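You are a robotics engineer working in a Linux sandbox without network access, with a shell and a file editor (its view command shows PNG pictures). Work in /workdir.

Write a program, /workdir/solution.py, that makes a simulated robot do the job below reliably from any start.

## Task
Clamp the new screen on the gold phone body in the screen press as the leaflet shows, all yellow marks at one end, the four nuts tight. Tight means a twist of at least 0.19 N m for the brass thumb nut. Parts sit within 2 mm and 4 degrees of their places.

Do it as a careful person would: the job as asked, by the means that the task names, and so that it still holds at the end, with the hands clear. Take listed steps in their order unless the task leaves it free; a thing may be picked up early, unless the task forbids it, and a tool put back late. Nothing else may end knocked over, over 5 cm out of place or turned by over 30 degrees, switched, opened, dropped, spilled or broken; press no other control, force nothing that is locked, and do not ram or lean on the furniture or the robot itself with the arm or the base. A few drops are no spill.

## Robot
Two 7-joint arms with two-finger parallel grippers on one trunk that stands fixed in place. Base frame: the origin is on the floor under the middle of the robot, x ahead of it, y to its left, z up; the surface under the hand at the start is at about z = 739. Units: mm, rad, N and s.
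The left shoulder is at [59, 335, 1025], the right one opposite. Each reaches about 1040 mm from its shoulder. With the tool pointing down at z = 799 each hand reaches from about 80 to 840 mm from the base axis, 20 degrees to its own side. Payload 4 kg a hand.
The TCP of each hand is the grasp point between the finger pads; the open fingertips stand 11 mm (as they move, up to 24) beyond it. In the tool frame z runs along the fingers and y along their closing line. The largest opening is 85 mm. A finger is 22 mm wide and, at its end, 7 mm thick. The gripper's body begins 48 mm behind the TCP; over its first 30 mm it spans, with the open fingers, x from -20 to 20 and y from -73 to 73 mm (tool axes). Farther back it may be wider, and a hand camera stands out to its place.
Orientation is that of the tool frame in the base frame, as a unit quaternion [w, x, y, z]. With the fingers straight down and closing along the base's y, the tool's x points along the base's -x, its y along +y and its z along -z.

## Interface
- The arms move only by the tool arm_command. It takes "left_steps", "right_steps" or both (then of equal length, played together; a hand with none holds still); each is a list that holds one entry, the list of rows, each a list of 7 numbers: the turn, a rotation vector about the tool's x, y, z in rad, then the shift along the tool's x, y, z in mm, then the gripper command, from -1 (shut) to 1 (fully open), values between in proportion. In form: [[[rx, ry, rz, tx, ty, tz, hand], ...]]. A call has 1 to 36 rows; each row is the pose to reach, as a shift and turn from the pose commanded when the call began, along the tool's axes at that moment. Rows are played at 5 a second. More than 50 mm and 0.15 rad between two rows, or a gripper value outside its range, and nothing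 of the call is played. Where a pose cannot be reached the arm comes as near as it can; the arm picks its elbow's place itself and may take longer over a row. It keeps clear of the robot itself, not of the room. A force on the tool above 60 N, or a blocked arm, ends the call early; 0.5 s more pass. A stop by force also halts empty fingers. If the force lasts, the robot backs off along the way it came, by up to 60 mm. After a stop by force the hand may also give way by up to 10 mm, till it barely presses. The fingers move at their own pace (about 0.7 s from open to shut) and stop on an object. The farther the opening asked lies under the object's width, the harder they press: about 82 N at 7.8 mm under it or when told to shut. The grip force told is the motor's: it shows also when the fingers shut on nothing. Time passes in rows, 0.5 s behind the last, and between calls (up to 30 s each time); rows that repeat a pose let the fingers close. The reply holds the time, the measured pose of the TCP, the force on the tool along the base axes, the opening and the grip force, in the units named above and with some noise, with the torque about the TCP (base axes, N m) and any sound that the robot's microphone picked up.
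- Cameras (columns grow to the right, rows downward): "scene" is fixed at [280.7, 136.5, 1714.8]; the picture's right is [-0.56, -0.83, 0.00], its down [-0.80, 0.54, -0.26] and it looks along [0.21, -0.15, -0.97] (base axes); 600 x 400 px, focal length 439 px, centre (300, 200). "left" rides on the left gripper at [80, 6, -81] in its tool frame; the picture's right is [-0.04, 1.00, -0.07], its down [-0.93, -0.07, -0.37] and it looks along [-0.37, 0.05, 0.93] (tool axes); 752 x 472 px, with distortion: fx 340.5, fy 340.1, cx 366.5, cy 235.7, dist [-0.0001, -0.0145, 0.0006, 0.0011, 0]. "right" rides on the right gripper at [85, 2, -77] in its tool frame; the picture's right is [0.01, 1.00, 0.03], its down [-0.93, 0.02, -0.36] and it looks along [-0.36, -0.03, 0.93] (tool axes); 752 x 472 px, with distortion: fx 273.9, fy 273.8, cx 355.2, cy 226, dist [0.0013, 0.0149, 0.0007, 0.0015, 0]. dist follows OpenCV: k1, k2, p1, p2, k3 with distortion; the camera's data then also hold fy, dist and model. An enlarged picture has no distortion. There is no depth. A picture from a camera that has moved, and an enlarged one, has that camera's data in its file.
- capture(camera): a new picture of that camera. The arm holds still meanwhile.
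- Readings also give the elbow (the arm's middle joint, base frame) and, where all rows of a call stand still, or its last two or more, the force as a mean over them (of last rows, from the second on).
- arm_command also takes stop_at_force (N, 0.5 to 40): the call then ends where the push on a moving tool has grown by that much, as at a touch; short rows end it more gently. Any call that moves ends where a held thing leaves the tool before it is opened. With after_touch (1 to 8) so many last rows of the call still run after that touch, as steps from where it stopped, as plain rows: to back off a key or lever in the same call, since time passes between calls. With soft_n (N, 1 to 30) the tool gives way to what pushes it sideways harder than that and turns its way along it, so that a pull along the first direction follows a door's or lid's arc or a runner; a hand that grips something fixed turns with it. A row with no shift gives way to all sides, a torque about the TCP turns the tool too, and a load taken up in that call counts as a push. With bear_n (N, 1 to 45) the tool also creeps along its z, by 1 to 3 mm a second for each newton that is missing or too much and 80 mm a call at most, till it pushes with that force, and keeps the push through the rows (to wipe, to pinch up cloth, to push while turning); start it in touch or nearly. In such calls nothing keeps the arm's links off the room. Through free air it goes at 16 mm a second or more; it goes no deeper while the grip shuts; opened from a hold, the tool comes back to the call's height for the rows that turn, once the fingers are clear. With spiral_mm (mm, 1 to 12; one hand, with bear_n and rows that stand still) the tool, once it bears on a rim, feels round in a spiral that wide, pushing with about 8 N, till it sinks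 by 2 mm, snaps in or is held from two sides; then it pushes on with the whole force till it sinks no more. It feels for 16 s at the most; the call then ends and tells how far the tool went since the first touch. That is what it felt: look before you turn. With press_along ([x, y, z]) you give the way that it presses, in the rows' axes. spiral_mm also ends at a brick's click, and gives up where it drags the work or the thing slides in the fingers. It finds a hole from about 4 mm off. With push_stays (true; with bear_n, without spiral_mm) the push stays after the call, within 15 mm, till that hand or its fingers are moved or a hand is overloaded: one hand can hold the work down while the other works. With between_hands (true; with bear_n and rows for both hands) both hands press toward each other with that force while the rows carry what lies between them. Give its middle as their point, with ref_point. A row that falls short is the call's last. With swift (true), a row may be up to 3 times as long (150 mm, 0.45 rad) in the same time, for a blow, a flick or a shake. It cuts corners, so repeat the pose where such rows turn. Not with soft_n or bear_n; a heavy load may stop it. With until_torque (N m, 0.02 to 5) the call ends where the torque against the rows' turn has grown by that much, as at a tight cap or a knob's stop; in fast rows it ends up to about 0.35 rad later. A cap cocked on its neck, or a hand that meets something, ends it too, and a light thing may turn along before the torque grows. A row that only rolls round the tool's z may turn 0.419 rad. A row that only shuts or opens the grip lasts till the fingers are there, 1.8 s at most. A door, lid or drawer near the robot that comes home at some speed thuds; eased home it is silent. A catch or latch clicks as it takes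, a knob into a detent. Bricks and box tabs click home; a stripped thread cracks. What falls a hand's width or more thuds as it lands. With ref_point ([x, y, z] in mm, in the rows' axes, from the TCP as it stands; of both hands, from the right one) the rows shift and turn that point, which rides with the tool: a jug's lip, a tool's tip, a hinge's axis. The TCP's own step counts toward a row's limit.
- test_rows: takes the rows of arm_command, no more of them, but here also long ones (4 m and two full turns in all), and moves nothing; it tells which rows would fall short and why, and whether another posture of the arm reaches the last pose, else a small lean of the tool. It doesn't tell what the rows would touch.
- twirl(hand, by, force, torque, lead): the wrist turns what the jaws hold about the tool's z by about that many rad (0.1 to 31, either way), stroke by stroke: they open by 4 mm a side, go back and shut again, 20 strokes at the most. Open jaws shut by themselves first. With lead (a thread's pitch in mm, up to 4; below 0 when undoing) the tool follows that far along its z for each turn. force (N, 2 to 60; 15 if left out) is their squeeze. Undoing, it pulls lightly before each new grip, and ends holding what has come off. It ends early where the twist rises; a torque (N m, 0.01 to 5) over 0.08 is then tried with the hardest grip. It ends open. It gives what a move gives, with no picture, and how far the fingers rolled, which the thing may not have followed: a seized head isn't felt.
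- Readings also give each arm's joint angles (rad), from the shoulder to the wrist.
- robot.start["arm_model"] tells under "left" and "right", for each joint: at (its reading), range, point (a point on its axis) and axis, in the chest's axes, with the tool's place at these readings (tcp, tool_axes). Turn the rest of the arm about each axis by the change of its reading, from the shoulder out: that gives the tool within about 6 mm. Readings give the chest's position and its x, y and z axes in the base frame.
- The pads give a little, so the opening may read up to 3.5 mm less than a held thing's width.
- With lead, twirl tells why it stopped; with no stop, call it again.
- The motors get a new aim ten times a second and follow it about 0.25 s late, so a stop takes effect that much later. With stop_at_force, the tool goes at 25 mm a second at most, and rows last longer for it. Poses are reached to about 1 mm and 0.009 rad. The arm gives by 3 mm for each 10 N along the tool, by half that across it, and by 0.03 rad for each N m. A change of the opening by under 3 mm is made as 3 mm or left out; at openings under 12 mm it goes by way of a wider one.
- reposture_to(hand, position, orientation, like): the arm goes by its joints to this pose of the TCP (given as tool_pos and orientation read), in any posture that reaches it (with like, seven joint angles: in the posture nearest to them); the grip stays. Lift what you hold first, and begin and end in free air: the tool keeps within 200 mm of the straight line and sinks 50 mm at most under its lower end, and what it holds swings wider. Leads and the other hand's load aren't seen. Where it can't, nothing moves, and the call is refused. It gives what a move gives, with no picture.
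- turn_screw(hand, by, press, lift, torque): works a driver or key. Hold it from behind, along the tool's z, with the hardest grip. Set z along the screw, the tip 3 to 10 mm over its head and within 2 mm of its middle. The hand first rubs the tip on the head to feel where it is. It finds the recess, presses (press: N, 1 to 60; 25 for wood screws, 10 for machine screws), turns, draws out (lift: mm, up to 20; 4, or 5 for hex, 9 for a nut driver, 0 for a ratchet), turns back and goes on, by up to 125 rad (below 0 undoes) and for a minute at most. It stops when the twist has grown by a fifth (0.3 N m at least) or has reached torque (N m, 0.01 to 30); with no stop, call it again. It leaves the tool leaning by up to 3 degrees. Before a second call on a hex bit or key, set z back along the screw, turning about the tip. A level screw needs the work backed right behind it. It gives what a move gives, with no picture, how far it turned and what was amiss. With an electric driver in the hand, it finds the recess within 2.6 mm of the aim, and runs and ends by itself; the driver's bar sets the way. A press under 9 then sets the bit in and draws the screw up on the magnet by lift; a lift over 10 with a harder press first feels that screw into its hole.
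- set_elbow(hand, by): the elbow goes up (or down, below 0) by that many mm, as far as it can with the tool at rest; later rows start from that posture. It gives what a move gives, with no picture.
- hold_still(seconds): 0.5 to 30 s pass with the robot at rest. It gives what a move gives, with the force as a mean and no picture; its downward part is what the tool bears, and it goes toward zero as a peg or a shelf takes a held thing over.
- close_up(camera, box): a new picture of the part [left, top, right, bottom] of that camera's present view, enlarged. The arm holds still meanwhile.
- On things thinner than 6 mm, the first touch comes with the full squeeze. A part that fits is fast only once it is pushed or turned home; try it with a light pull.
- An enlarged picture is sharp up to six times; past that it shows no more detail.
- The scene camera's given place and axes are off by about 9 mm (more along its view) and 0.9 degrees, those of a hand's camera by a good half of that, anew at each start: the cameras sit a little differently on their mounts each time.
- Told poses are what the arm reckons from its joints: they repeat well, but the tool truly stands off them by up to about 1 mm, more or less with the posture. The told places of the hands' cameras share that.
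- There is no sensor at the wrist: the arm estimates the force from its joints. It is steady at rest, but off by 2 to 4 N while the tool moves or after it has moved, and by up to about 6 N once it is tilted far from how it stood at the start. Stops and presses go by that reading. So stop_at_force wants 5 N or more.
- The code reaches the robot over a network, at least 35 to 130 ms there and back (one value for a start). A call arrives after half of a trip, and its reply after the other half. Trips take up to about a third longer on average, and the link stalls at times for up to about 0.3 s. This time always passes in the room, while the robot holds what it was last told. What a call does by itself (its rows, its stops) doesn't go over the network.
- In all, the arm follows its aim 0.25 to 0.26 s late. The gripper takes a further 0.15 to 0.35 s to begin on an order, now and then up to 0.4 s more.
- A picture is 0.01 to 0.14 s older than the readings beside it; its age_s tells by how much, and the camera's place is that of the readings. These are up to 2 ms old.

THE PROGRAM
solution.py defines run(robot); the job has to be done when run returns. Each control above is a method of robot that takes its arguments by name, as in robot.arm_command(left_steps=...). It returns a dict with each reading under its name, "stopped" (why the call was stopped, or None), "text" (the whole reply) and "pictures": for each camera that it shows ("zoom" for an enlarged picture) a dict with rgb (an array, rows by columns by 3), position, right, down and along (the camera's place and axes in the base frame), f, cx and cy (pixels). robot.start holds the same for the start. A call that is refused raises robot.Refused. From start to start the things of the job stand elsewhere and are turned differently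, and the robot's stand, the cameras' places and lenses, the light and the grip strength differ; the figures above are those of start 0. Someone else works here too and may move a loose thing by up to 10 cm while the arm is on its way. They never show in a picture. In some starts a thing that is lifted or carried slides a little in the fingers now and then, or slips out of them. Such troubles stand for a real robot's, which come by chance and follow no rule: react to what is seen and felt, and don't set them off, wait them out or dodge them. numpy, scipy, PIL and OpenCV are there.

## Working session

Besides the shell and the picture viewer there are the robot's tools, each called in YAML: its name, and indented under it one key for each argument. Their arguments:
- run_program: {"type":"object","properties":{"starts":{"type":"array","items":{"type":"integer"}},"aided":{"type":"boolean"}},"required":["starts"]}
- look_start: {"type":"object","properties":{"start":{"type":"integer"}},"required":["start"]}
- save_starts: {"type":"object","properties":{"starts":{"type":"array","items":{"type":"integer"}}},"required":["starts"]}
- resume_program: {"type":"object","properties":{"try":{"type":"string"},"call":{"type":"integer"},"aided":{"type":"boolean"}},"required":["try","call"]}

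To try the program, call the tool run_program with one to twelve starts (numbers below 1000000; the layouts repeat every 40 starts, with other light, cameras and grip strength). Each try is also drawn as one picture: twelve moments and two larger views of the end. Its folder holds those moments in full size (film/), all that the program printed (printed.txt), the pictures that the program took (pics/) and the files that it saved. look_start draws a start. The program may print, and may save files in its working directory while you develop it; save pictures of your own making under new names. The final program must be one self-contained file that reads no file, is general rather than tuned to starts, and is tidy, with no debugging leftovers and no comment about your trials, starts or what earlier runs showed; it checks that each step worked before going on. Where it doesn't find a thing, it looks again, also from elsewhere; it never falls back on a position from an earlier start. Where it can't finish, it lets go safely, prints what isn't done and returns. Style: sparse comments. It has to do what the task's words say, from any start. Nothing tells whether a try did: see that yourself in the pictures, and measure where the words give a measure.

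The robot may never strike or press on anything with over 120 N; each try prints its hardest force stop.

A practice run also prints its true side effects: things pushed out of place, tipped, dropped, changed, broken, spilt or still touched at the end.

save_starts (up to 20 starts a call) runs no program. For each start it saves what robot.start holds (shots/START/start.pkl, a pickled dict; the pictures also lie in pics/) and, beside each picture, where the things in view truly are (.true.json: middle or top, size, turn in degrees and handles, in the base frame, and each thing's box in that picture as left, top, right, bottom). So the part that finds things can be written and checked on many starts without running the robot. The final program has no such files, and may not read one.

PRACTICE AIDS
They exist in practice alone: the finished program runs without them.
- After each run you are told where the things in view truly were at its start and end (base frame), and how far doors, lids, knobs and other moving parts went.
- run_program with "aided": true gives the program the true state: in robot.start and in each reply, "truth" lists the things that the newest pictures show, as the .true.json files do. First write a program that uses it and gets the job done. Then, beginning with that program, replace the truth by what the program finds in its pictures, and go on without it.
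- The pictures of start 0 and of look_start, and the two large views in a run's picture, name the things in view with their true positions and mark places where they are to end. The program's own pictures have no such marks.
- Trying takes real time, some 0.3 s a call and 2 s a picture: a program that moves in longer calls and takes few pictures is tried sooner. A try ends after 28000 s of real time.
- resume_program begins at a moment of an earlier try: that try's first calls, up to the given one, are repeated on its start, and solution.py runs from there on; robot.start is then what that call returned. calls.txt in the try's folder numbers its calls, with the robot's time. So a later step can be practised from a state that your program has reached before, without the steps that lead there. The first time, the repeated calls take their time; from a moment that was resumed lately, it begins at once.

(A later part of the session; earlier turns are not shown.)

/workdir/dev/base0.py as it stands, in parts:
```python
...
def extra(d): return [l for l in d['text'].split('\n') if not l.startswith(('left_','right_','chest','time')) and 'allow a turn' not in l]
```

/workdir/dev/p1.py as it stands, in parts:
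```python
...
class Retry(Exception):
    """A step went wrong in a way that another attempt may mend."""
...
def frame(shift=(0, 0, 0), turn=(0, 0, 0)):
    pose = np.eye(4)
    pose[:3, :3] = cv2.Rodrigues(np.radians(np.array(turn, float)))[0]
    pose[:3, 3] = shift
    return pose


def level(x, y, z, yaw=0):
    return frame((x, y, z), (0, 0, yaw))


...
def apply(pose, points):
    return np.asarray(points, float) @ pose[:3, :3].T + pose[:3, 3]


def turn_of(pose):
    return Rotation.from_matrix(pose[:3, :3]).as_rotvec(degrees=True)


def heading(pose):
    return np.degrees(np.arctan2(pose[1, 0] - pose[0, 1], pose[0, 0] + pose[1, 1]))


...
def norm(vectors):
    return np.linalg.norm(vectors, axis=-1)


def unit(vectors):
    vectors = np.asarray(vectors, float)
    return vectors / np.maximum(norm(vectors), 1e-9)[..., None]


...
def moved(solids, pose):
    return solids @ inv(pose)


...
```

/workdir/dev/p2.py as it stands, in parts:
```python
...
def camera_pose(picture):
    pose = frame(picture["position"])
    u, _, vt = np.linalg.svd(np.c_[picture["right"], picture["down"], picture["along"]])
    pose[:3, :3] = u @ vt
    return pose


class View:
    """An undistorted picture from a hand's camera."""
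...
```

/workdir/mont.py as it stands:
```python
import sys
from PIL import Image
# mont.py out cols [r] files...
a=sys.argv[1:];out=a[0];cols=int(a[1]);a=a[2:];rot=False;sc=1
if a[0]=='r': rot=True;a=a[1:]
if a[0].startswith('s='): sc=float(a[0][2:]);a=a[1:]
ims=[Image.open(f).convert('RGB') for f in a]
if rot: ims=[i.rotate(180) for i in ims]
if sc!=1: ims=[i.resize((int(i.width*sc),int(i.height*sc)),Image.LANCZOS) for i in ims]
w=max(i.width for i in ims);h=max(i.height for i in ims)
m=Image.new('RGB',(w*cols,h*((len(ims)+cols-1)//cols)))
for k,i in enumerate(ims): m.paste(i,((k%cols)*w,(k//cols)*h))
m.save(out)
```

View /tmp/m.png

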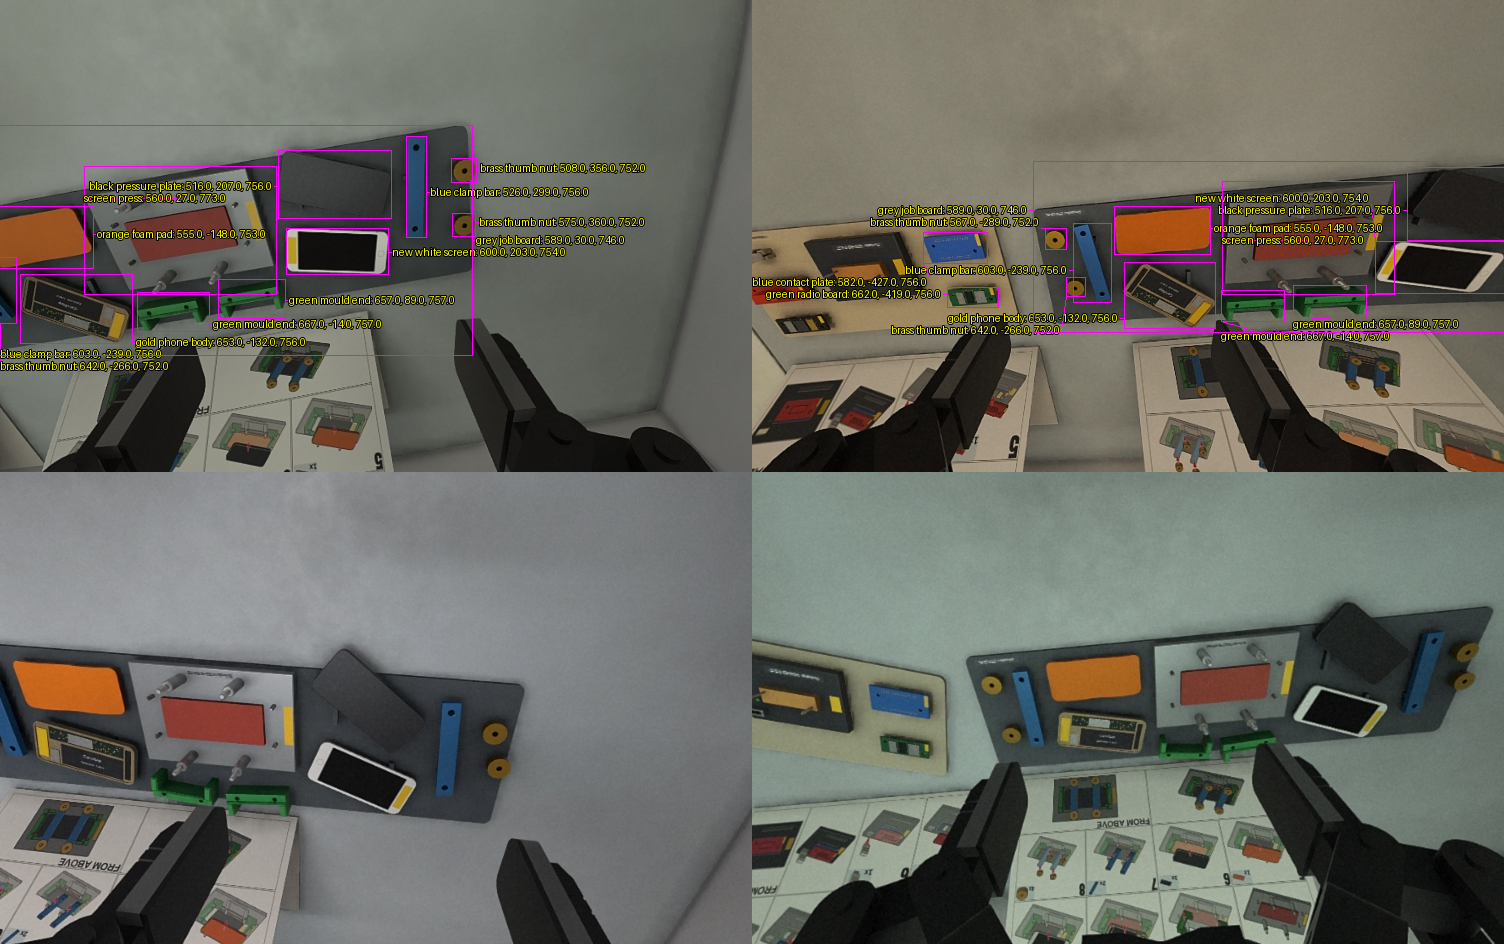

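```bash
cd /workdir && cut -c1-170 runs/006_start0/printed.txt | head -50; python -c "
import pickle
d=pickle.load(open('shots/0/start.pkl','rb'))
print(d.keys())
for s in('left','right'):
    m=d['arm_model'][s]
    print(m if not isinstance(m,dict) else {k:(v if k!='joints' else [(j['at'],j['range'],j['point']) for j in v]) for k,v in m.items()})
print(d['text'][-700:])
"; cut -c1-260 runs/005_start0/printed.txt | head -40
```

```text
89.83842804493769 [0.305, 0.927, -0.304, 1.166, 0.262, 1.082, 0.96]
grip 255.6 -0.0 F [0.9 1.6 0.2] T [-0.14  0.03 -0.5 ] 23.9 81.8 [] [(157.0, 802.0)]
undo 98 256.8 0.03 F [ 3.8 -0.2 -0.4] T [-0.1   0.34 -0.09] 23.9 81.8 [] [(165.0, 802.0)]
undo 106 257.9 0.17 F [2.7 0.4 1.1] T [-0.06  0.16 -0.13] 23.9 81.8 [] [(173.0, 802.0)]
undo 114 259.1 -0.17 F [ 3.8 -1.9 -0.2] T [ 0.06  0.3  -0.4 ] 23.9 81.9 [] [(-179.0, 802.0)]
undo 122 260.3 0.01 F [ 3.5 -0.4  0.6] T [-0.27  0.46 -0.31] 23.9 82.2 [] [(-171.0, 802.0)]
undo 130 261.7 -0.25 F [ 4.8  0.  -0.1] T [-0.16  0.81 -0.44] 23.9 81.7 [] [(-163.0, 802.0)]
undo 138 262.9 -0.14 F [ 3.2 -0.6  0.1] T [-0.19  0.28 -0.07] 23.9 81.9 [] [(-155.0, 802.0)]
do 134 264.0 0.11 F [ 3.1 -0.5  0.7] T [-0.05  0.36 -0.21] 23.9 81.7 [] [(-159.0, 802.0)]
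do 130 265.2 0.11 F [ 3.5 -0.4  0.3] T [-0.02  0.3  -0.29] 23.9 82.0 [] [(-163.0, 802.0)]
do 126 266.4 0.26 F [ 4.3 -0.1  0. ] T [-0.11  0.56 -0.23] 23.9 81.7 [] [(-167.0, 802.0)]
do 122 267.6 0.26 F [ 3.7  0.  -0.6] T [-0.18  0.56 -0.18] 23.9 81.8 [] [(-171.0, 802.0)]
do 118 269.0 -0.1 F [ 4.1 -0.6 -0.8] T [-0.21  0.54 -0.14] 23.9 81.8 [] [(-175.0, 802.0)]
do 114 270.1 0.15 F [ 1.6  0.2 -0.6] T [-0.12  0.21 -0.04] 23.9 81.5 [] [(180.0, 802.0)]
do 110 271.3 0.11 F [ 1.7 -0.3  0.7] T [ 0.01  0.18 -0.21] 23.9 81.7 [] [(176.0, 802.0)]
do 106 272.5 0.42 F [ 1.5 -1.6  1.1] T [-0.02  0.19 -0.07] 23.9 81.7 [] [(173.0, 802.0)]
do 102 273.7 0.34 F [ 1.6 -1.9  1.1] T [-0.1   0.25 -0.17] 23.9 81.4 [] [(169.0, 802.0)]
do 98 274.9 0.44 F [ 0.7 -0.7  1.3] T [-0.13 -0.06 -0.06] 23.9 81.7 [] [(165.0, 802.0)]
do 94 276.0 0.3 F [ 0.8 -1.1  0.7] T [0.01 0.12 0.2 ] 23.9 81.7 [] [(161.0, 802.0)]
resync [0.  0.3 0.2] [ 0.24 -0.08  0.57] []
do 90 277.2 0.0 F [ 0.1 -1.1  1.8] T [-0.19  0.16 -0.08] 23.9 81.9 [] [(158.0, 802.0)]
do 86 278.4 0.03 F [ 0.1 -1.4  1.6] T [ 0.13 -0.05 -0.22] 23.9 81.6 [] [(154.0, 802.0)]
do 82 279.6 0.05 F [ 2.5 -0.2  0.5] T [0.02 0.54 0.09] 23.9 81.7 [] [(150.0, 802.0)]
do 78 280.7 0.14 F [ 2.1 -2.1  0.5] T [0.05 0.21 0.18] 23.9 81.5 [] [(146.0, 802.0)]
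do 74 281.9 0.31 F [ 2.5 -1.4  0.5] T [0.1  0.29 0.33] 23.9 81.5 [] [(142.0, 802.0)]
do 70 283.1 0.37 F [ 2.1 -1.5  0.1] T [-0.15  0.22  0.45] 23.9 82.2 [] [(139.0, 802.0)]
resync [ 0.2  0.1 -0.1] [-0.25 -0.03  0.49] []
do 66 284.3 0.0 F [ 1.8 -0.7 -0.5] T [-0.12  0.15  0.26] 23.9 81.8 [] [(135.0, 802.0)]
do 62 285.4 0.01 F [1.2 0.7 1. ] T [-0.26  0.15  0.11] 23.9 81.9 [] [(131.0, 802.0)]
do 58 286.6 -0.04 F [1.3 1.6 1.1] T [-0.43  0.23  0.46] 23.9 81.8 [] [(127.0, 802.0)]
do 54 287.8 -0.09 F [0.4 1.2 1.8] T [-0.5   0.16  0.36] 24.3 82.0 [] [(123.0, 802.0)]
do 50 289.0 0.22 F [ 2.5 -0.6  0.8] T [0.13 0.34 0.41] 24.3 81.8 [] [(120.0, 802.0)]
do 46 290.2 0.32 F [ 2.1 -1.   0.5] T [-0.04  0.09  0.18] 24.3 81.9 [] [(116.0, 802.0)]
do 42 291.3 0.25 F [3.1 2.5 1.4] T [-0.07  0.41  0.49] 24.3 81.9 [] [(113.0, 802.0)]
do 38 292.5 0.44 F [1.4 2.2 1.3] T [-0.42  0.35  0.57] 24.3 81.8 [] [(109.0, 802.0)]
resync [ 0.2 -0.2 -0.2] [0.11 0.03 0.6 ] []
do 34 293.7 0.0 F [ 2.3  1.4 -0.5] T [-0.48  0.05  0.35] 24.3 81.3 [] [(106.0, 802.0)]
do 30 295.0 -0.29 F [4.4 1.5 0.2] T [-0.09  0.14  0.13] 24.7 81.8 [] [(103.0, 802.0)]
resync [-0.4 -0.1  0. ] [-0.05  0.22 -0.54] []
do 26 296.2 0.0 F [2.7 3.2 0.7] T [-0.64  0.4   0.45] 25.1 81.0 [] [(102.0, 802.0)]
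do 22 297.4 -0.05 F [ 3.1  1.  -0.2] T [-0.01  0.44  0.41] 25.5 81.9 [] [(102.0, 802.0)]
do 18 298.5 0.11 F [2.3 1.4 0. ] T [-0.59  0.48  0.29] 25.5 81.2 [] [(101.0, 802.0)]
resync [ 0.5  0.1 -0.1] [ 0.26 -0.2  -0.4 ] []
do 14 299.7 0.0 F [ 3.1  0.3 -1.5] T [-0.51  0.15  0.21] 25.8 81.7 [] [(101.0, 802.0)]
do 10 300.9 -0.08 F [2.2 0.8 0.3] T [-0.02  0.46  0.33] 25.8 81.8 [] [(101.0, 802.0)]
do 6 302.1 -0.22 F [ 2.   0.  -1.1] T [ 0.28  0.34 -0.04] 25.5 81.8 [] [(101.0, 802.0)]
resync [-0.2  0.   0. ] [-0.12  0.23 -0.46] []
do 2 303.2 0.0 F [ 3.  -0.3 -0.2] T [-0.03  0.37 -0.34] 25.5 82.0 [] [(101.0, 802.0)]
do -2 304.4 -0.24 F [2.5 0.7 1.3] T [-0.25  0.31 -0.32] 25.1 81.6 [] [(101.0, 802.0)]
resync [-0.2  0.  -0.1] [-0.13 -0.34 -0.49] []
dict_keys(['stopped', 'text', 'time', 'left_tool_pos', 'left_orientation', 'left_ft_force', 'left_ft_torque', 'left_opening', 'left_grasp_force', 'left_joint angles', 'left_elbow', 'right_tool_pos', 'right_orientation', 'right_ft_force', 'right_ft_torque', 'right_opening', 'right_grasp_force', 'right_joint angles', 'right_elbow', 'chest position', 'chest axes', 'pictures', 'arm_model'])
{'at': [-0.22672, 0.45605, -0.7772, 1.36432, 0.31625, 1.44618, 2.60473], 'range': [[-3.05433, 3.05433], [-2.19911, 2.19911], [-3.05433, 3.05433], [0.03491, 2.53073], [-3.05433, 3.05433], [-2.04204, 2.04204], [-3.05433, 3.05433]], 'point': [[60.0, 330.0, -128.4], [58.8, 335.2, 0.0], [147.6, 362.3, 188.9], [235.0, 377.8, 379.7], [409.9, 266.6, 356.0], [500.1, 212.7, 342.9], [500.2, 212.4, 175.5]], 'axis': [[0.0, 0.0, -1.0], [-0.2247, 0.9744, 0.0], [0.4292, 0.099, 0.8978], [0.4533, 0.8361, -0.3089], [0.8526, -0.5078, -0.1233], [0.5117, 0.8592, -0.0002], [0.0009, -0.0008, -1.0]], 'slides': [False, False, False, False, False, False, False], 'tcp': [500.3, 212.3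, 33.4], 'tool_axes': [[-1.0, 0.0003, -0.0009], [0.0003, 1.0, -0.0008], [0.0009, -0.0008, -1.0]]}
{'at': [-0.38799, 0.62064, -1.11387, 1.48283, 0.55938, 1.38335, 2.38621], 'range': [[-3.05433, 3.05433], [-2.19911, 2.19911], [-3.05433, 3.05433], [0.03491, 2.53073], [-3.05433, 3.05433], [-2.04204, 2.04204], [-3.05433, 3.05433]], 'point': [[60.0, -330.0, -128.4], [58.0, -335.0, 0.0], [168.8, -387.2, 171.2], [278.8, -429.1, 345.6], [424.9, -284.5, 310.6], [500.7, -213.1, 291.1], [500.8, -212.6, 123.6]], 'axis': [[0.0, 0.0, 1.0], [0.3783, 0.9257, 0.0], [-0.5383, 0.22, -0.8136], [-0.5089, 0.6847, 0.5218], [-0.7165, -0.6728, 0.1841], [-0.6845, 0.729, 0.0003], [-0.0014, -0.0018, 1.0]], 'slides': [False, False, False, False, False, False, False], 'tcp': [501.0, -212.4, -18.4], 'tool_axes': [[-1.0, 0.0015, -0.0014], [0.0015, 1.0, 0.0018], [0.0014, 0.0018, -1.0]]}
 0.0
left_tool_pos: [500.1, 212.3, 1058.3]
left_orientation: [0.0, 0.0, 1.0, 0.0]
left_ft_force: [0.0, 0.0, 0.0]
left_ft_torque: [0.0, 0.0, 0.0]
left_opening: 85.1
left_grasp_force: 0.0
left_joint angles: [-0.227, 0.456, -0.777, 1.365, 0.316, 1.447, 2.604]
left_elbow: [235.2, 378.0, 1405.0]
right_tool_pos: [500.9, -212.6, 1006.4]
right_orientation: [0.001, 0.001, 1.0, 0.001]
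right_ft_force: [0.0, 0.0, 0.0]
right_ft_torque: [0.0, 0.0, 0.0]
right_opening: 85.1
right_grasp_force: 0.1
right_joint angles: [-0.387, 0.621, -1.114, 1.484, 0.559, 1.384, 2.386]
right_elbow: [278.9, -429.0, 1369.9]
chest position: [0.1, 0.1, 1024.8]
chest axes: [[1.0, -0.0002, 0.0], [0.0002, 1.0, 0.0], [0.0, 0.0, 1.0]]
bar grip 25.8 [526.9 298.7 775. ] [ 0.9 -0.3  1. ] F [ 4.  -1.   2.1] T [ 0.    0.1  -0.13] open 20.1 30.6 []
[{'name': 'blue clamp bar', 'centre': [557.0, 59.0, 809.0], 'size': [20.0, 118.0, 8.0], 'yaw': 96.0, 'tilt': 0, 'foot_top_z': [805.0, 813.0]}]
bar down 35.3 [557.6  58.6 809.8] [0. 0. 0.] F [1.4 1.1 0.9] T [-0.42  0.01 -0.16] open 20.1 31.1 ["stopped in row 17 (left hand): the force on the tool changed by as much as was asked; the commanded pose now lies on the row's line, as far along as the tool go
[{'name': 'blue clamp bar', 'centre': [557.0, 59.0, 791.0], 'size': [20.0, 118.0, 8.0], 'yaw': 96.0, 'tilt': 0, 'foot_top_z': [787.0, 795.0]}]
resync [-2.1  0.9 -0.7] [-0.34 -0.11  0.11] []
nut grip 43.4 [575.1 360.1 772.3] [0.1 0.1 0.3] F [1.1 0.7 0. ] T [-0.18  0.1  -0.21] open 25.5 23.6 []
resync [ 0.97 -0.48 -1.6 ] [ 0.49  0.16 -0.16] []
[{'name': 'brass thumb nut', 'centre': [605.0, 64.0, 812.0], 'size': [26.0, 26.0, 14.0], 'yaw': -143.0, 'tilt': 0, 'foot_top_z': [805.0, 819.0]}]
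resync [-23.91 -21.75 -13.76] [ 2.97  1.66 -3.09] ['right hand out of reach, approached as far as the arm can: row 8 (row 8: joint 4, 6 at its end (1 is at the shoulder); short by 35.0 mm and 0.07 rad)']
nut down 54.5 [604.5  64.1 827.8] [0. 0. 0.] F [ 0.8 -0.6  0.9] T [-0.14  0.03 -0.13] open 25.5 23.6 ["stopped in row 11 (left hand): the force on the tool changed by as much as was asked; the commanded pose now lies on the row's line, as far along as the tool
[{'name': 'brass thumb nut', 'centre': [605.0, 64.0, 807.0], 'size': [26.0, 26.0, 14.0], 'yaw': -144.0, 'tilt': 0, 'foot_top_z': [800.0, 814.0]}]
twirl 114.4 [604.8  64.2 826.6] [ 0.3  0.1 -1.2] F [ 2.1  0.2 -1.3] T [-0.27  0.38 -0.48] open 37.6 0.1 ['fingers rolled: 12.008', 'strokes: 6']
[{'name': 'brass thumb nut', 'centre': [605.0, 64.0, 806.0], 'size': [26.0, 26.0, 14.0], 'yaw': -125.0, 'tilt': 0, 'foot_top_z': [799.0, 813.0]}]
dict_keys(['stopped', 'text', 'time', 'left_tool_pos', 'left_orientation', 'left_ft_force', 'left_mean force', 'left_ft_torque', 'left_opening', 'left_grasp_force', 'left_joint angles', 'left_elbow', 'right_tool_pos', 'right_orientation', 'right_ft_force', 'ri
twirl 164.8 [604.6  63.9 825.1] [ 0.1 -0.2 -2.7] F [ 2.2 -0.2 -1.5] T [-0.08  0.35 -0.3 ] open 35.7 0.0 ['fingers rolled: 12.008', 'strokes: 5']
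[{'name': 'brass thumb nut', 'centre': [605.0, 64.0, 804.0], 'size': [26.0, 26.0, 14.0], 'yaw': -92.0, 'tilt': 0, 'foot_top_z': [797.0, 811.0]}]
twirl 217.0 [604.9  63.6 824. ] [ 0.4 -0.5 -3.8] F [ 1.   0.7 -1.3] T [-0.34  0.21 -0.22] open 36.1 0.0 ['fingers rolled: 8.029', 'strokes: 5', 'stopped: the twist at the wrist rose to the torque asked for']
[{'name': 'brass thumb nut', 'centre': [605.0, 64.0, 802.0], 'size': [26.0, 26.0, 14.0], 'yaw': 165.0, 'tilt': 0, 'foot_top_z': [795.0, 809.0]}]
twirl 229.7 [604.7  63.4 824.3] [ 0.2 -0.7 -3.5] F [0.8 2.6 0. ] T [-0.52  0.03 -0.13] open 37.6 0.0 ['fingers rolled: 0.192', 'strokes: 2', 'stopped: the twist at the wrist rose to the torque asked for']
[{'name': 'brass thumb nut', 'centre': [605.0, 64.0, 802.0], 'size': [26.0, 26.0, 14.0], 'yaw': 160.0, 'tilt': 0, 'foot_top_z': [795.0, 809.0]}]
twirl 241.6 [604.6  63.4 824.5] [ 0.1 -0.7 -3.3] F [1.7 2.1 0.4] T [-0.52  0.14 -0.15] open 35.7 0.1 ['fingers rolled: 0.017', 'strokes: 2', 'stopped: the twist at the wrist rose to the torque asked for']
[{'name': 'brass thumb nut', 'centre': [605.0, 64.0, 802.0], 'size': [26.0, 26.0, 14.0], 'yaw': 158.0, 'tilt': 0, 'foot_top_z': [795.0, 809.0]}]
twirl 253.7 [604.5  63.3 824.8] [ 0.  -0.8 -3. ] F [ 1.8  0.7 -0.5] T [-0.33  0.22 -0.18] open 35.7 0.0 ['fingers rolled: 0.0', 'strokes: 2', 'stopped: the twist at the wrist rose to the torque asked for']
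[{'name': 'brass thumb nut', 'centre': [605.0, 64.0, 802.0], 'size': [26.0, 26.0, 14.0], 'yaw': 157.0, 'tilt': 0, 'foot_top_z': [795.0, 809.0]}]
```

```bash
cd /workdir && python -c "
import pickle,numpy as np
np.set_printoptions(precision=4,suppress=True,linewidth=170)
S=pickle.load(open('dev/geo2.pkl','rb'))
for s in S[:6]:
    p=s['pic'];print(s['tag'],p['rgb'].shape,{k:v for k,v in p.items() if k!='rgb'},s['p'])
for i in range(20):
    d=pickle.load(open(f'shots/{i}/start.pkl','rb'))
    print(i,d['left_tool_pos'],d['right_tool_pos'],d['left_joint angles'][6],d['right_joint angles'][6],d['chest position'])
"; grep -o "stopped in row.*" runs/005_start0/printed.txt | head -2; sed -n 1,12p runs/005_start0/calls.txt | cut -c1-200
```

```text
held (472, 752, 3) {'position': array([475.8,  57.1, 909. ]), 'right': array([-0.0633,  0.9955,  0.0704]), 'down': array([0.9292, 0.033 , 0.3683]), 'along': array([ 0.3642,  0.0888, -0.927 ]), 'f': 340.5, 'cx': 366.5, 'cy': 235.7, 'fy': 340.1, 'dist': array([-0.0001, -0.0145,  0.0006,  0.0011,  0.    ]), 'model': 'radial', 'age_s': 0.035} [557.4  58.8 827.6]
held (472, 752, 3) {'position': array([475.1,  57.4, 951.4]), 'right': array([-0.0641,  0.9955,  0.07  ]), 'down': array([0.9287, 0.0339, 0.3695]), 'along': array([ 0.3654,  0.0887, -0.9267]), 'f': 340.5, 'cx': 366.5, 'cy': 235.7, 'fy': 340.1, 'dist': array([-0.0001, -0.0145,  0.0006,  0.0011,  0.    ]), 'model': 'radial', 'age_s': 0.03} [557.   59.3 870. ]
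held (472, 752, 3) {'position': array([598.5, -16.4, 914. ]), 'right': array([-0.9966,  0.0363,  0.0737]), 'down': array([0.0608, 0.9294, 0.364 ]), 'along': array([-0.0553,  0.3673, -0.9285]), 'f': 340.5, 'cx': 366.5, 'cy': 235.7, 'fy': 340.1, 'dist': array([-0.0001, -0.0145,  0.0006,  0.0011,  0.    ]), 'model': 'radial', 'age_s': 0.041} [604.6  64.4 832.3]
side (472, 752, 3) {'position': array([643. ,  -6.8, 908.9]), 'right': array([-0.8636, -0.4964,  0.0876]), 'down': array([-0.437 ,  0.8239,  0.3608]), 'along': array([-0.2513,  0.2734, -0.9285]), 'f': 340.5, 'cx': 366.5, 'cy': 235.7, 'fy': 340.1, 'dist': array([-0.0001, -0.0145,  0.0006,  0.0011,  0.    ]), 'model': 'radial', 'age_s': 0.025} [604.8  64.2 826.6]
side (472, 752, 3) {'position': array([534.1, 105.3, 906.5]), 'right': array([0.4554, 0.8887, 0.0551]), 'down': array([ 0.817 , -0.4417,  0.3707]), 'along': array([ 0.3537, -0.1239, -0.9271]), 'f': 340.5, 'cx': 366.5, 'cy': 235.7, 'fy': 340.1, 'dist': array([-0.0001, -0.0145,  0.0006,  0.0011,  0.    ]), 'model': 'radial', 'age_s': 0.052} [604.6  63.9 825.1]
side (472, 752, 3) {'position': array([624.5, -14.2, 906.7]), 'right': array([-0.9587, -0.2706,  0.0877]), 'down': array([-0.2233,  0.9071,  0.3569]), 'along': array([-0.1761,  0.3226, -0.93  ]), 'f': 340.5, 'cx': 366.5, 'cy': 235.7, 'fy': 340.1, 'dist': array([-0.0001, -0.0145,  0.0006,  0.0011,  0.    ]), 'model': 'radial', 'age_s': 0.022} [604.9  63.6 824. ]
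0 [500.1, 212.3, 1058.3] [500.9, -212.6, 1006.4] 2.604 2.386 [0.1, 0.1, 1024.8]
1 [513.9, 176.4, 976.2] [451.2, -303.1, 1047.6] 2.464 2.421 [-0.0, 0.1, 1024.9]
2 [535.7, 93.4, 1001.3] [460.0, -290.4, 1026.1] 2.468 2.342 [-0.1, -0.2, 1024.8]
3 [438.4, 138.8, 1064.2] [419.4, -189.2, 1101.6] 2.47 2.508 [0.1, -0.0, 1024.8]
4 [449.4, 99.2, 1038.4] [477.8, -259.3, 1024.5] 2.4 2.457 [0.1, 0.1, 1025.0]
5 [500.3, 212.3, 1000.6] [437.0, -143.5, 1056.7] 2.442 2.477 [0.2, 0.1, 1024.9]
6 [470.0, 272.6, 1086.2] [505.9, -197.9, 1004.2] 2.875 2.478 [0.0, -0.1, 1024.9]
7 [450.7, 92.1, 1063.0] [492.1, -230.6, 1016.2] 2.529 2.414 [-0.1, -0.0, 1024.9]
8 [526.1, 138.8, 1002.0] [481.0, -253.5, 1024.4] 2.459 2.372 [-0.0, 0.1, 1024.7]
9 [468.9, 275.4, 1068.5] [524.6, -142.1, 986.2] 2.653 2.47 [-0.0, -0.1, 1024.8]
10 [499.8, 213.4, 1052.4] [494.0, -228.0, 1003.2] 2.602 2.377 [0.1, 0.2, 1024.9]
11 [432.1, 157.5, 1055.1] [558.9, -284.4, 980.5] 2.37 2.541 [-0.0, -0.0, 1024.7]
12 [507.6, 196.1, 1040.7] [493.8, -227.7, 1017.2] 2.592 2.416 [0.0, -0.1, 1024.8]
13 [421.4, 183.0, 1077.1] [480.3, -255.0, 1017.4] 2.656 2.442 [-0.1, 0.0, 1024.7]
14 [427.4, 168.9, 1061.3] [549.7, -337.2, 1009.7] 2.525 -2.709 [-0.0, -0.0, 1025.0]
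15 [521.8, 151.6, 1016.6] [486.3, -244.5, 1049.5] 2.522 2.499 [-0.1, 0.0, 1025.0]
16 [434.6, 150.0, 1060.3] [417.1, -193.5, 1079.6] 2.484 2.615 [0.0, -0.2, 1024.9]
17 [497.8, 217.7, 1047.3] [429.0, -166.6, 1085.9] 2.656 2.541 [-0.2, 0.1, 1024.7]
18 [450.1, 304.4, 1072.1] [508.1, -193.0, 1049.1] 2.545 2.464 [0.2, -0.1, 1025.0]
19 [512.0, 362.1, 1051.8] [515.2, -173.0, 1008.5] -2.833 2.527 [-0.2, -0.1, 1024.9]
stopped in row 17 (left hand): the force on the tool changed by as much as was asked; the commanded pose now lies on the row's line, as far along as the tool got"]
stopped in row 11 (left hand): the force on the tool changed by as much as was asked; the commanded pose now lies on the row's line, as far along as the tool got"]
1 4.6 s arm_command
2 8.0 s arm_command
3 10.5 s arm_command
4 12.1 s arm_command
5 12.1 s close_up
6 15.1 s arm_command
7 15.2 s close_up
8 17.2 s arm_command
9 17.2 s close_up
10 19.4 s arm_command
11 19.5 s close_up
12 22.5 s arm_command
```

```bash
cd /workdir && python -c "
import pickle,numpy as np,json
np.set_printoptions(precision=2,suppress=True,linewidth=170)
u=lambda v:v/np.linalg.norm(v)
for i in range(20):
    d=pickle.load(open(f'shots/{i}/start.pkl','rb'))
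    o=[]
    for c,sg in(('left',1),('right',-1)):
        S=np.array([59,335*sg,1025]);w=np.array(d[c+'_tool_pos'])+(0,0,309.5)-S;a=u(w);e=d[c+'_elbow']-S
        side=u(np.cross((0,0,1),a));up=np.cross(a,side)
        o+=[np.array(d[c+'_joint angles']),round(np.degrees(np.arctan2(sg*e@side,e@up)))]
    print(i,*o)
print(open('runs/005_start0/pics/007_zoom.json').read())
"; python mont.py /tmp/m.png 2 shots/14/pics/000_scene.png shots/19/pics/000_scene.png
```

```text
0 [-0.23  0.46 -0.78  1.36  0.32  1.45  2.6 ] 23 [-0.39  0.62 -1.11  1.48  0.56  1.38  2.39] 38
1 [-0.14  0.58 -0.77  1.47  0.41  1.26  2.46] 26 [-0.81  0.63 -1.51  1.59  0.63  1.52  2.42] 49
2 [ 0.19  0.62 -0.51  1.22  0.29  1.38  2.47] 19 [-0.75  0.69 -1.51  1.61  0.69  1.5   2.34] 52
3 [-0.01  0.35 -0.68  1.46  0.22  1.41  2.47] 16 [-0.36  0.3  -1.    1.46  0.25  1.51  2.51] 20
4 [ 0.14  0.42 -0.59  1.43  0.23  1.36  2.4 ] 17 [-0.58  0.57 -1.23  1.55  0.54  1.41  2.46] 38
5 [-0.34  0.58 -1.    1.5   0.49  1.34  2.44] 33 [-0.02  0.34 -0.68  1.49  0.22  1.39  2.48] 16
6 [-0.22  0.28 -0.49  1.43  0.13  1.46  2.88] 10 [-0.25  0.55 -0.89  1.46  0.43  1.33  2.48] 29
7 [ 0.41  0.37 -0.21  1.36  0.08  1.42  2.53] 6 [-0.46  0.6  -1.16  1.5   0.55  1.4   2.41] 38
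8 [-0.    0.59 -0.69  1.33  0.37  1.35  2.46] 25 [-0.58  0.64 -1.33  1.53  0.62  1.46  2.37] 45
9 [-0.58  0.42 -1.06  1.48  0.37  1.46  2.65] 27 [ 0.    0.59 -0.66  1.37  0.36  1.3   2.47] 23
10 [-0.23  0.46 -0.78  1.38  0.32  1.43  2.6 ] 23 [-0.46  0.63 -1.18  1.53  0.59  1.38  2.38] 40
11 [-0.25  0.41 -1.    1.52  0.34  1.41  2.37] 25 [-0.47  0.74 -1.08  1.37  0.65  1.4   2.54] 42
12 [-0.14  0.48 -0.7   1.37  0.3   1.4   2.59] 21 [-0.45  0.59 -1.15  1.49  0.55  1.4   2.42] 38
13 [ 0.01  0.22 -0.47  1.53  0.1   1.41  2.66] 8 [-0.56  0.58 -1.22  1.55  0.55  1.39  2.44] 39
14 [-0.14  0.3  -0.74  1.53  0.2   1.38  2.52] 15 [ 0.55  0.58  0.99  1.4  -0.49  1.41 -2.71] -33
15 [ 0.01  0.54 -0.62  1.32  0.31  1.37  2.52] 21 [-0.5   0.53 -1.14  1.46  0.48  1.46  2.5 ] 35
16 [-0.06  0.34 -0.7   1.49  0.22  1.4   2.48] 16 [-0.2   0.24 -0.72  1.54  0.16  1.42  2.62] 12
17 [-0.19  0.43 -0.67  1.41  0.27  1.4   2.66] 19 [-0.1   0.29 -0.7   1.46  0.19  1.46  2.54] 15
18 [-0.81  0.52 -1.41  1.53  0.52  1.52  2.54] 40 [-0.27  0.56 -0.98  1.34  0.46  1.48  2.46] 32
19 [ 0.39  0.39  0.69  1.43 -0.25  1.41 -2.83] -18 [-0.09  0.53 -0.69  1.4   0.34  1.33  2.53] 23Traceback (most recent call last):
  File "<string>", line 13, in <module>
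    print(open('runs/005_start0/pics/007_zoom.json').read())
          ~~~~^^^^^^^^^^^^^^^^^^^^^^^^^^^^^^^^^^^^^^
FileNotFoundError: [Errno 2] No such file or directory: 'runs/005_start0/pics/007_zoom.json'
```

View /tmp/m.png

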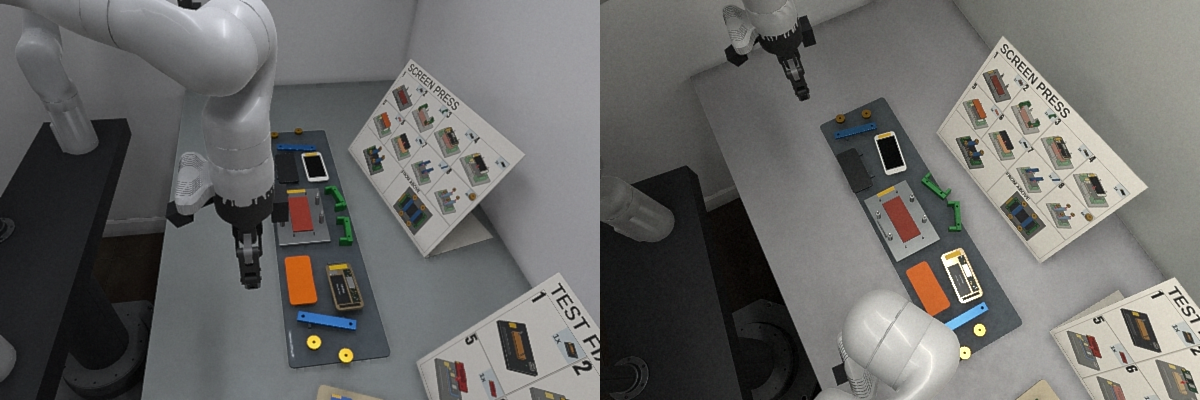

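```bash
cd /workdir && ls runs/005_start0/pics | head; cat runs/005_start0/pics/00[4-9]_zoom.json | head -c 900; cat > dev/p3.py <<'EOF'
# ------------------------------------------------------------------- hands

DOWN = frame(turn=(0, 180, 0))
UPPER_ARM, FOREARM, WRIST = 420.8, 314.4, 309.5
WIDEST = 85
PAD = 11


def pointing_down(yaw, tilt=0):
    """At yaw 0 the camera is on the side of -x; a tilt about the closing line lowers it."""
    return frame(turn=(0, 0, yaw)) @ frame(turn=(0, -tilt, 0)) @ DOWN


def fingertip(opening):
    return np.sqrt(57.15 ** 2 - (opening / 2 - 5.4) ** 2) - 32.55


def hand_boxes(opening):
    """Extents along the tool's axes: three boxes for each finger, then body and camera."""
    tip, boxes = fingertip(opening), []
    for side in (-1, 1):
        for half, thickness, zs in ((PAD, 7, (tip - 38, tip)), (7.5, 13.5, (tip - 45, tip - 6)),
                                    (18, 31, (-60, tip - 41))):
            boxes.append(((-half, half), (side * opening / 2, side * (opening / 2 + thickness)), zs))
    return boxes + [((-20, 20), (-45, 45), (-77, -47)), ((-52, 58), (-40, 40), (-130, -77)),
                    ((58, 110), (-22, 22), (-115, -76))]


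@functools.lru_cache(maxsize=None)
def hand_points(opening):
    points = []
    for index, extents in enumerate(hand_boxes(opening)):
        pitch = 4 if index < 6 else 14
        for axis, (low, high) in enumerate(extents):
            spans = list(extents)
            spans[axis] = np.linspace(low, high, 2 + int(abs(high - low) / pitch))
            points += itertools.product(*spans)
    return np.unique(points, axis=0)


class Hand:
    def __init__(self, robot, side):
        self.robot, self.side = robot, side
        self.sign = 1 if side == "left" else -1
        start = robot.start
        self.shoulder = np.add(start["chest position"], start["arm_model"][side]["point"][1])
        self.read(start)
        self.aim, self.grip = self.pose, min(self.opening, WIDEST)
        self.mount = inv(self.pose) @ camera_pose(start["pictures"][side])
        self.camera_fix = np.eye(4)
        self.first_view = View(start["pictures"][side], self)
        self.press = None
        self.part = self.hold = None
        self.parked = False

    def read(self, reply):
        def reading(name):
            return np.array(reply[f"{self.side}_{name}"], float)

        self.pose = frame(reading("tool_pos"))
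        self.pose[:3, :3] = Rotation.from_quat(np.roll(reading("orientation"), -1)).as_matrix()
        self.opening, self.force, self.torque = map(reading, ("opening", "ft_force", "ft_torque"))
        self.roll = 180 - np.degrees(reading("joint angles")[6])
        elbow = self.arm_axes(self.pose)[1] @ (reading("elbow") - self.shoulder)
        if norm(elbow[1:]) > 40:
            self.swivel = unit(elbow[1:])

    def arm_axes(self, pose):
        wrist = apply(pose, (0, 0, -WRIST)) - self.shoulder
        x, y, z = unit(wrist)
        flat = np.hypot(x, y)
        return norm(wrist), np.array([(x, y, z), (-y / flat, x / flat, 0), (-z * x / flat, -z * y / flat, flat)])

    def posture(self, pose):
        """The arm's stretch, the wrist's bend and the last joint's roll, from 0 to 360."""
        stretch, axes = self.arm_axes(pose)
        ahead = min((UPPER_ARM ** 2 - FOREARM ** 2 + stretch ** 2) / (2 * stretch), UPPER_ARM)
        forearm = np.r_[ahead - stretch, np.sqrt(UPPER_ARM ** 2 - ahead ** 2) * self.swivel]
        x, y, z = unit(forearm) @ axes @ pose[:3, :3]
        return stretch, np.degrees(np.arccos(-z)), self.sign * np.degrees(np.arctan2(y, x)) % 360

    def strain(self, pose):
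        stretch, bend, roll = self.posture(pose)
        if stretch > 726 or not 18 < bend < 108 or abs(roll - 180) > 160:
            return np.inf
        return max(0, stretch - 695) / 20 + max(0, abs(roll - 180) - 135) / 20

    def route(self, start, goal):
        """An eased row of poses that turns the way round which the wrist allows."""
        yaws = [heading(pose @ DOWN) for pose in (start, goal)]
        leans = [turn_of(level(0, 0, 0, -yaw) @ pose @ DOWN) for yaw, pose in zip(yaws, (start, goal))]
        roll = self.roll if start is self.aim else self.posture(start)[2]
        rolled = self.sign * (self.posture(goal)[2] - roll)
        spin = (yaws[1] - yaws[0] + 180) % 360 - 180
        shift, swing = goal[:3, 3] - start[:3, 3], leans[1] - leans[0]
        if abs(spin) > 8 or norm(shift[:2]) > 40:
            spin += 360 * round((rolled - spin) / 360)
        rows = max(norm(shift) / 45, (abs(spin) + norm(swing) / 2) / 7.8, norm(swing) / 6)
        pace = np.r_[0.5, np.ones(max(0, int(np.ceil(rows - 1.4)))), 0.6, 0.25, 0.05]
        return [level(*start[:3, 3] + share * shift, yaws[0] + share * spin)
                @ frame(turn=leans[0] + share * swing) @ DOWN for share in np.cumsum(pace) / pace.sum()]

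    def follow(self, poses, **options):
        """Plays the poses and tells why the arm did not get to the last, if it did not."""
        for first in range(0, len(poses), 22):
            chunk, rows = poses[first:first + 22], [np.zeros(7)]
            for pose in chunk:
                step = inv(self.aim) @ pose
                turn = np.radians(turn_of(step))
                if norm(turn - rows[-1][:3]) > np.pi:
                    turn -= 2 * np.pi * unit(turn)
                rows.append(np.r_[turn, step[:3, 3], 2 * self.grip / WIDEST - 1])
            reply = self.robot.arm_command(**{f"{self.side}_steps": [np.array(rows[1:]).tolist()]}, **options)
            self.read(reply)
            error = inv(chunk[-1]) @ self.pose
            trouble = reply["stopped"] or ("out of reach" if "as far as the arm can" in reply["text"] else None)
            log(2, "  move", self.side, len(chunk), "err", self.pose[:3, 3] - chunk[-1][:3, 3], turn_of(error), "F", self.force, "open", self.opening, "roll %.0f/%.0f sw %.0f" % (self.roll, self.posture(self.pose)[2], np.degrees(np.arctan2(*self.swivel))), extra(reply))  # DEV
            if trouble or "bear_n" in options:
                self.aim = self.pose
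                return trouble
            self.aim = chunk[-1]
            if norm(self.force) < 6:
                self.aim = self.aim @ frame(0.3 * error[:3, 3], 0.3 * turn_of(error))
        return None

    def move(self, goal):
        trouble = self.follow(self.route(self.aim, goal))
        if trouble:
            raise Retry(f"the {self.side} hand was stopped: {trouble}")

    def feel(self, goals, pace, force):
        """Goes slowly through the goals and tells whether it was stopped on the way."""
        poses = [self.aim]
        for goal in goals:
            start, step = poses[-1], inv(poses[-1]) @ goal
            count = 1 + int(max(norm(step[:3, 3]) / pace, norm(turn_of(step)) / 3))
            poses += [start @ frame(share * step[:3, 3], share * turn_of(step))
                      for share in np.arange(1, count + 1) / count]
        return self.follow(poses[1:], stop_at_force=force)

    def set_grip(self, opening):
        self.grip = np.clip(opening, 0, WIDEST)
        self.follow([self.aim])

    def solids(self):
        return moved(np.array([box(*extents) for extents in hand_boxes(self.opening)[:6]]), self.pose)

    def look(self, points=None):
        """A new view, enlarged round the points if they leave room for that."""
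        whole = self.first_view
        size = np.array(whole.rgb.shape[1::-1])
        zoom = 1
        if points is not None:
            pixels = whole.pixels(apply(inv(self.pose @ self.mount @ self.camera_fix), points))
            low, high = pixels.min(0), pixels.max(0)
            zoom = min(4, *size / (high - low + 1))
        if zoom < 1.25:
            picture = self.robot.capture(camera=self.side)["pictures"][self.side]
        else:
            corner = np.clip((low + high - size / zoom) / 2, 0, size - size / zoom)
            window = np.r_[corner, corner + size / zoom].astype(int).tolist()
            picture = self.robot.close_up(camera=self.side, box=window)["pictures"]["zoom"]
        return View(picture, self)


EOF
```

```text
000_left.json
000_left.png
000_right.json
000_right.png
000_scene.json
000_scene.png
006_zoom.json
006_zoom.png
009_zoom.json
009_zoom.png
{"position": [448.2, -435.7, 856.9], "right": [-0.9995, 0.0278, -0.0158], "down": [-0.0139, 0.0676, 0.9976], "along": [0.0288, 0.9973, -0.0671], "f": 822.0, "cx": 316.1, "cy": 207.4, "age_s": 0.026}{"position": [448.2, -435.8, 856.9], "right": [-0.9995, 0.0277, -0.0156], "down": [-0.0138, 0.0673, 0.9977], "along": [0.0287, 0.9974, -0.0668], "f": 822.0, "cx": 316.1, "cy": 207.4, "age_s": 0.027}
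```

```bash
cd /workdir && python - <<'EOF'
import json,numpy as np
for s in range(0,20,2):
    T={(t['name'],tuple(t['centre'])):t for c in('scene','left','right') for t in json.load(open(f'shots/{s}/pics/000_{c}.true.json'))['things']}.values()
    P=[t for t in T if t['name']=='screen press'][0];sc=P['size'][0]/184;a=np.radians(P['yaw']);R=np.array([[np.cos(a),np.sin(a)],[-np.sin(a),np.cos(a)]])
    for t in T:
        if 'grey job' in t['name'] or 'leaflet' in t['name']: print(s,round(sc,3),P['centre'],t['name'],(R@(np.array(t['centre'][:2])-P['centre'][:2])).round(),t['size'],t['yaw']-P['yaw'])
EOF
```

```text
0 1.0 [560.0, 27.0, 773.0] grey job board [ 0. 29.] [685.0, 190.0, 13.0] 0.0
2 1.06 [659.0, -98.0, 782.0] grey job board [ 0. 29.] [699.0, 197.0, 13.0] 0.0
4 0.989 [546.0, -71.0, 782.0] grey job board [ 0. 28.] [697.0, 185.0, 13.0] 0.0
6 1.016 [547.0, 55.0, 773.0] grey job board [ 0. 30.] [694.0, 200.0, 14.0] 0.0
8 0.957 [674.0, -59.0, 768.0] grey job board [-0. 30.] [729.0, 199.0, 14.0] 0.0
10 0.989 [636.0, -18.0, 773.0] grey job board [-0. 29.] [717.0, 190.0, 13.0] 0.0
12 0.929 [559.0, 26.0, 770.0] grey job board [-0. 29.] [681.0, 193.0, 14.0] 0.0Traceback (most recent call last):
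  File "<stdin>", line 4, in <module>
IndexError: list index out of range
```

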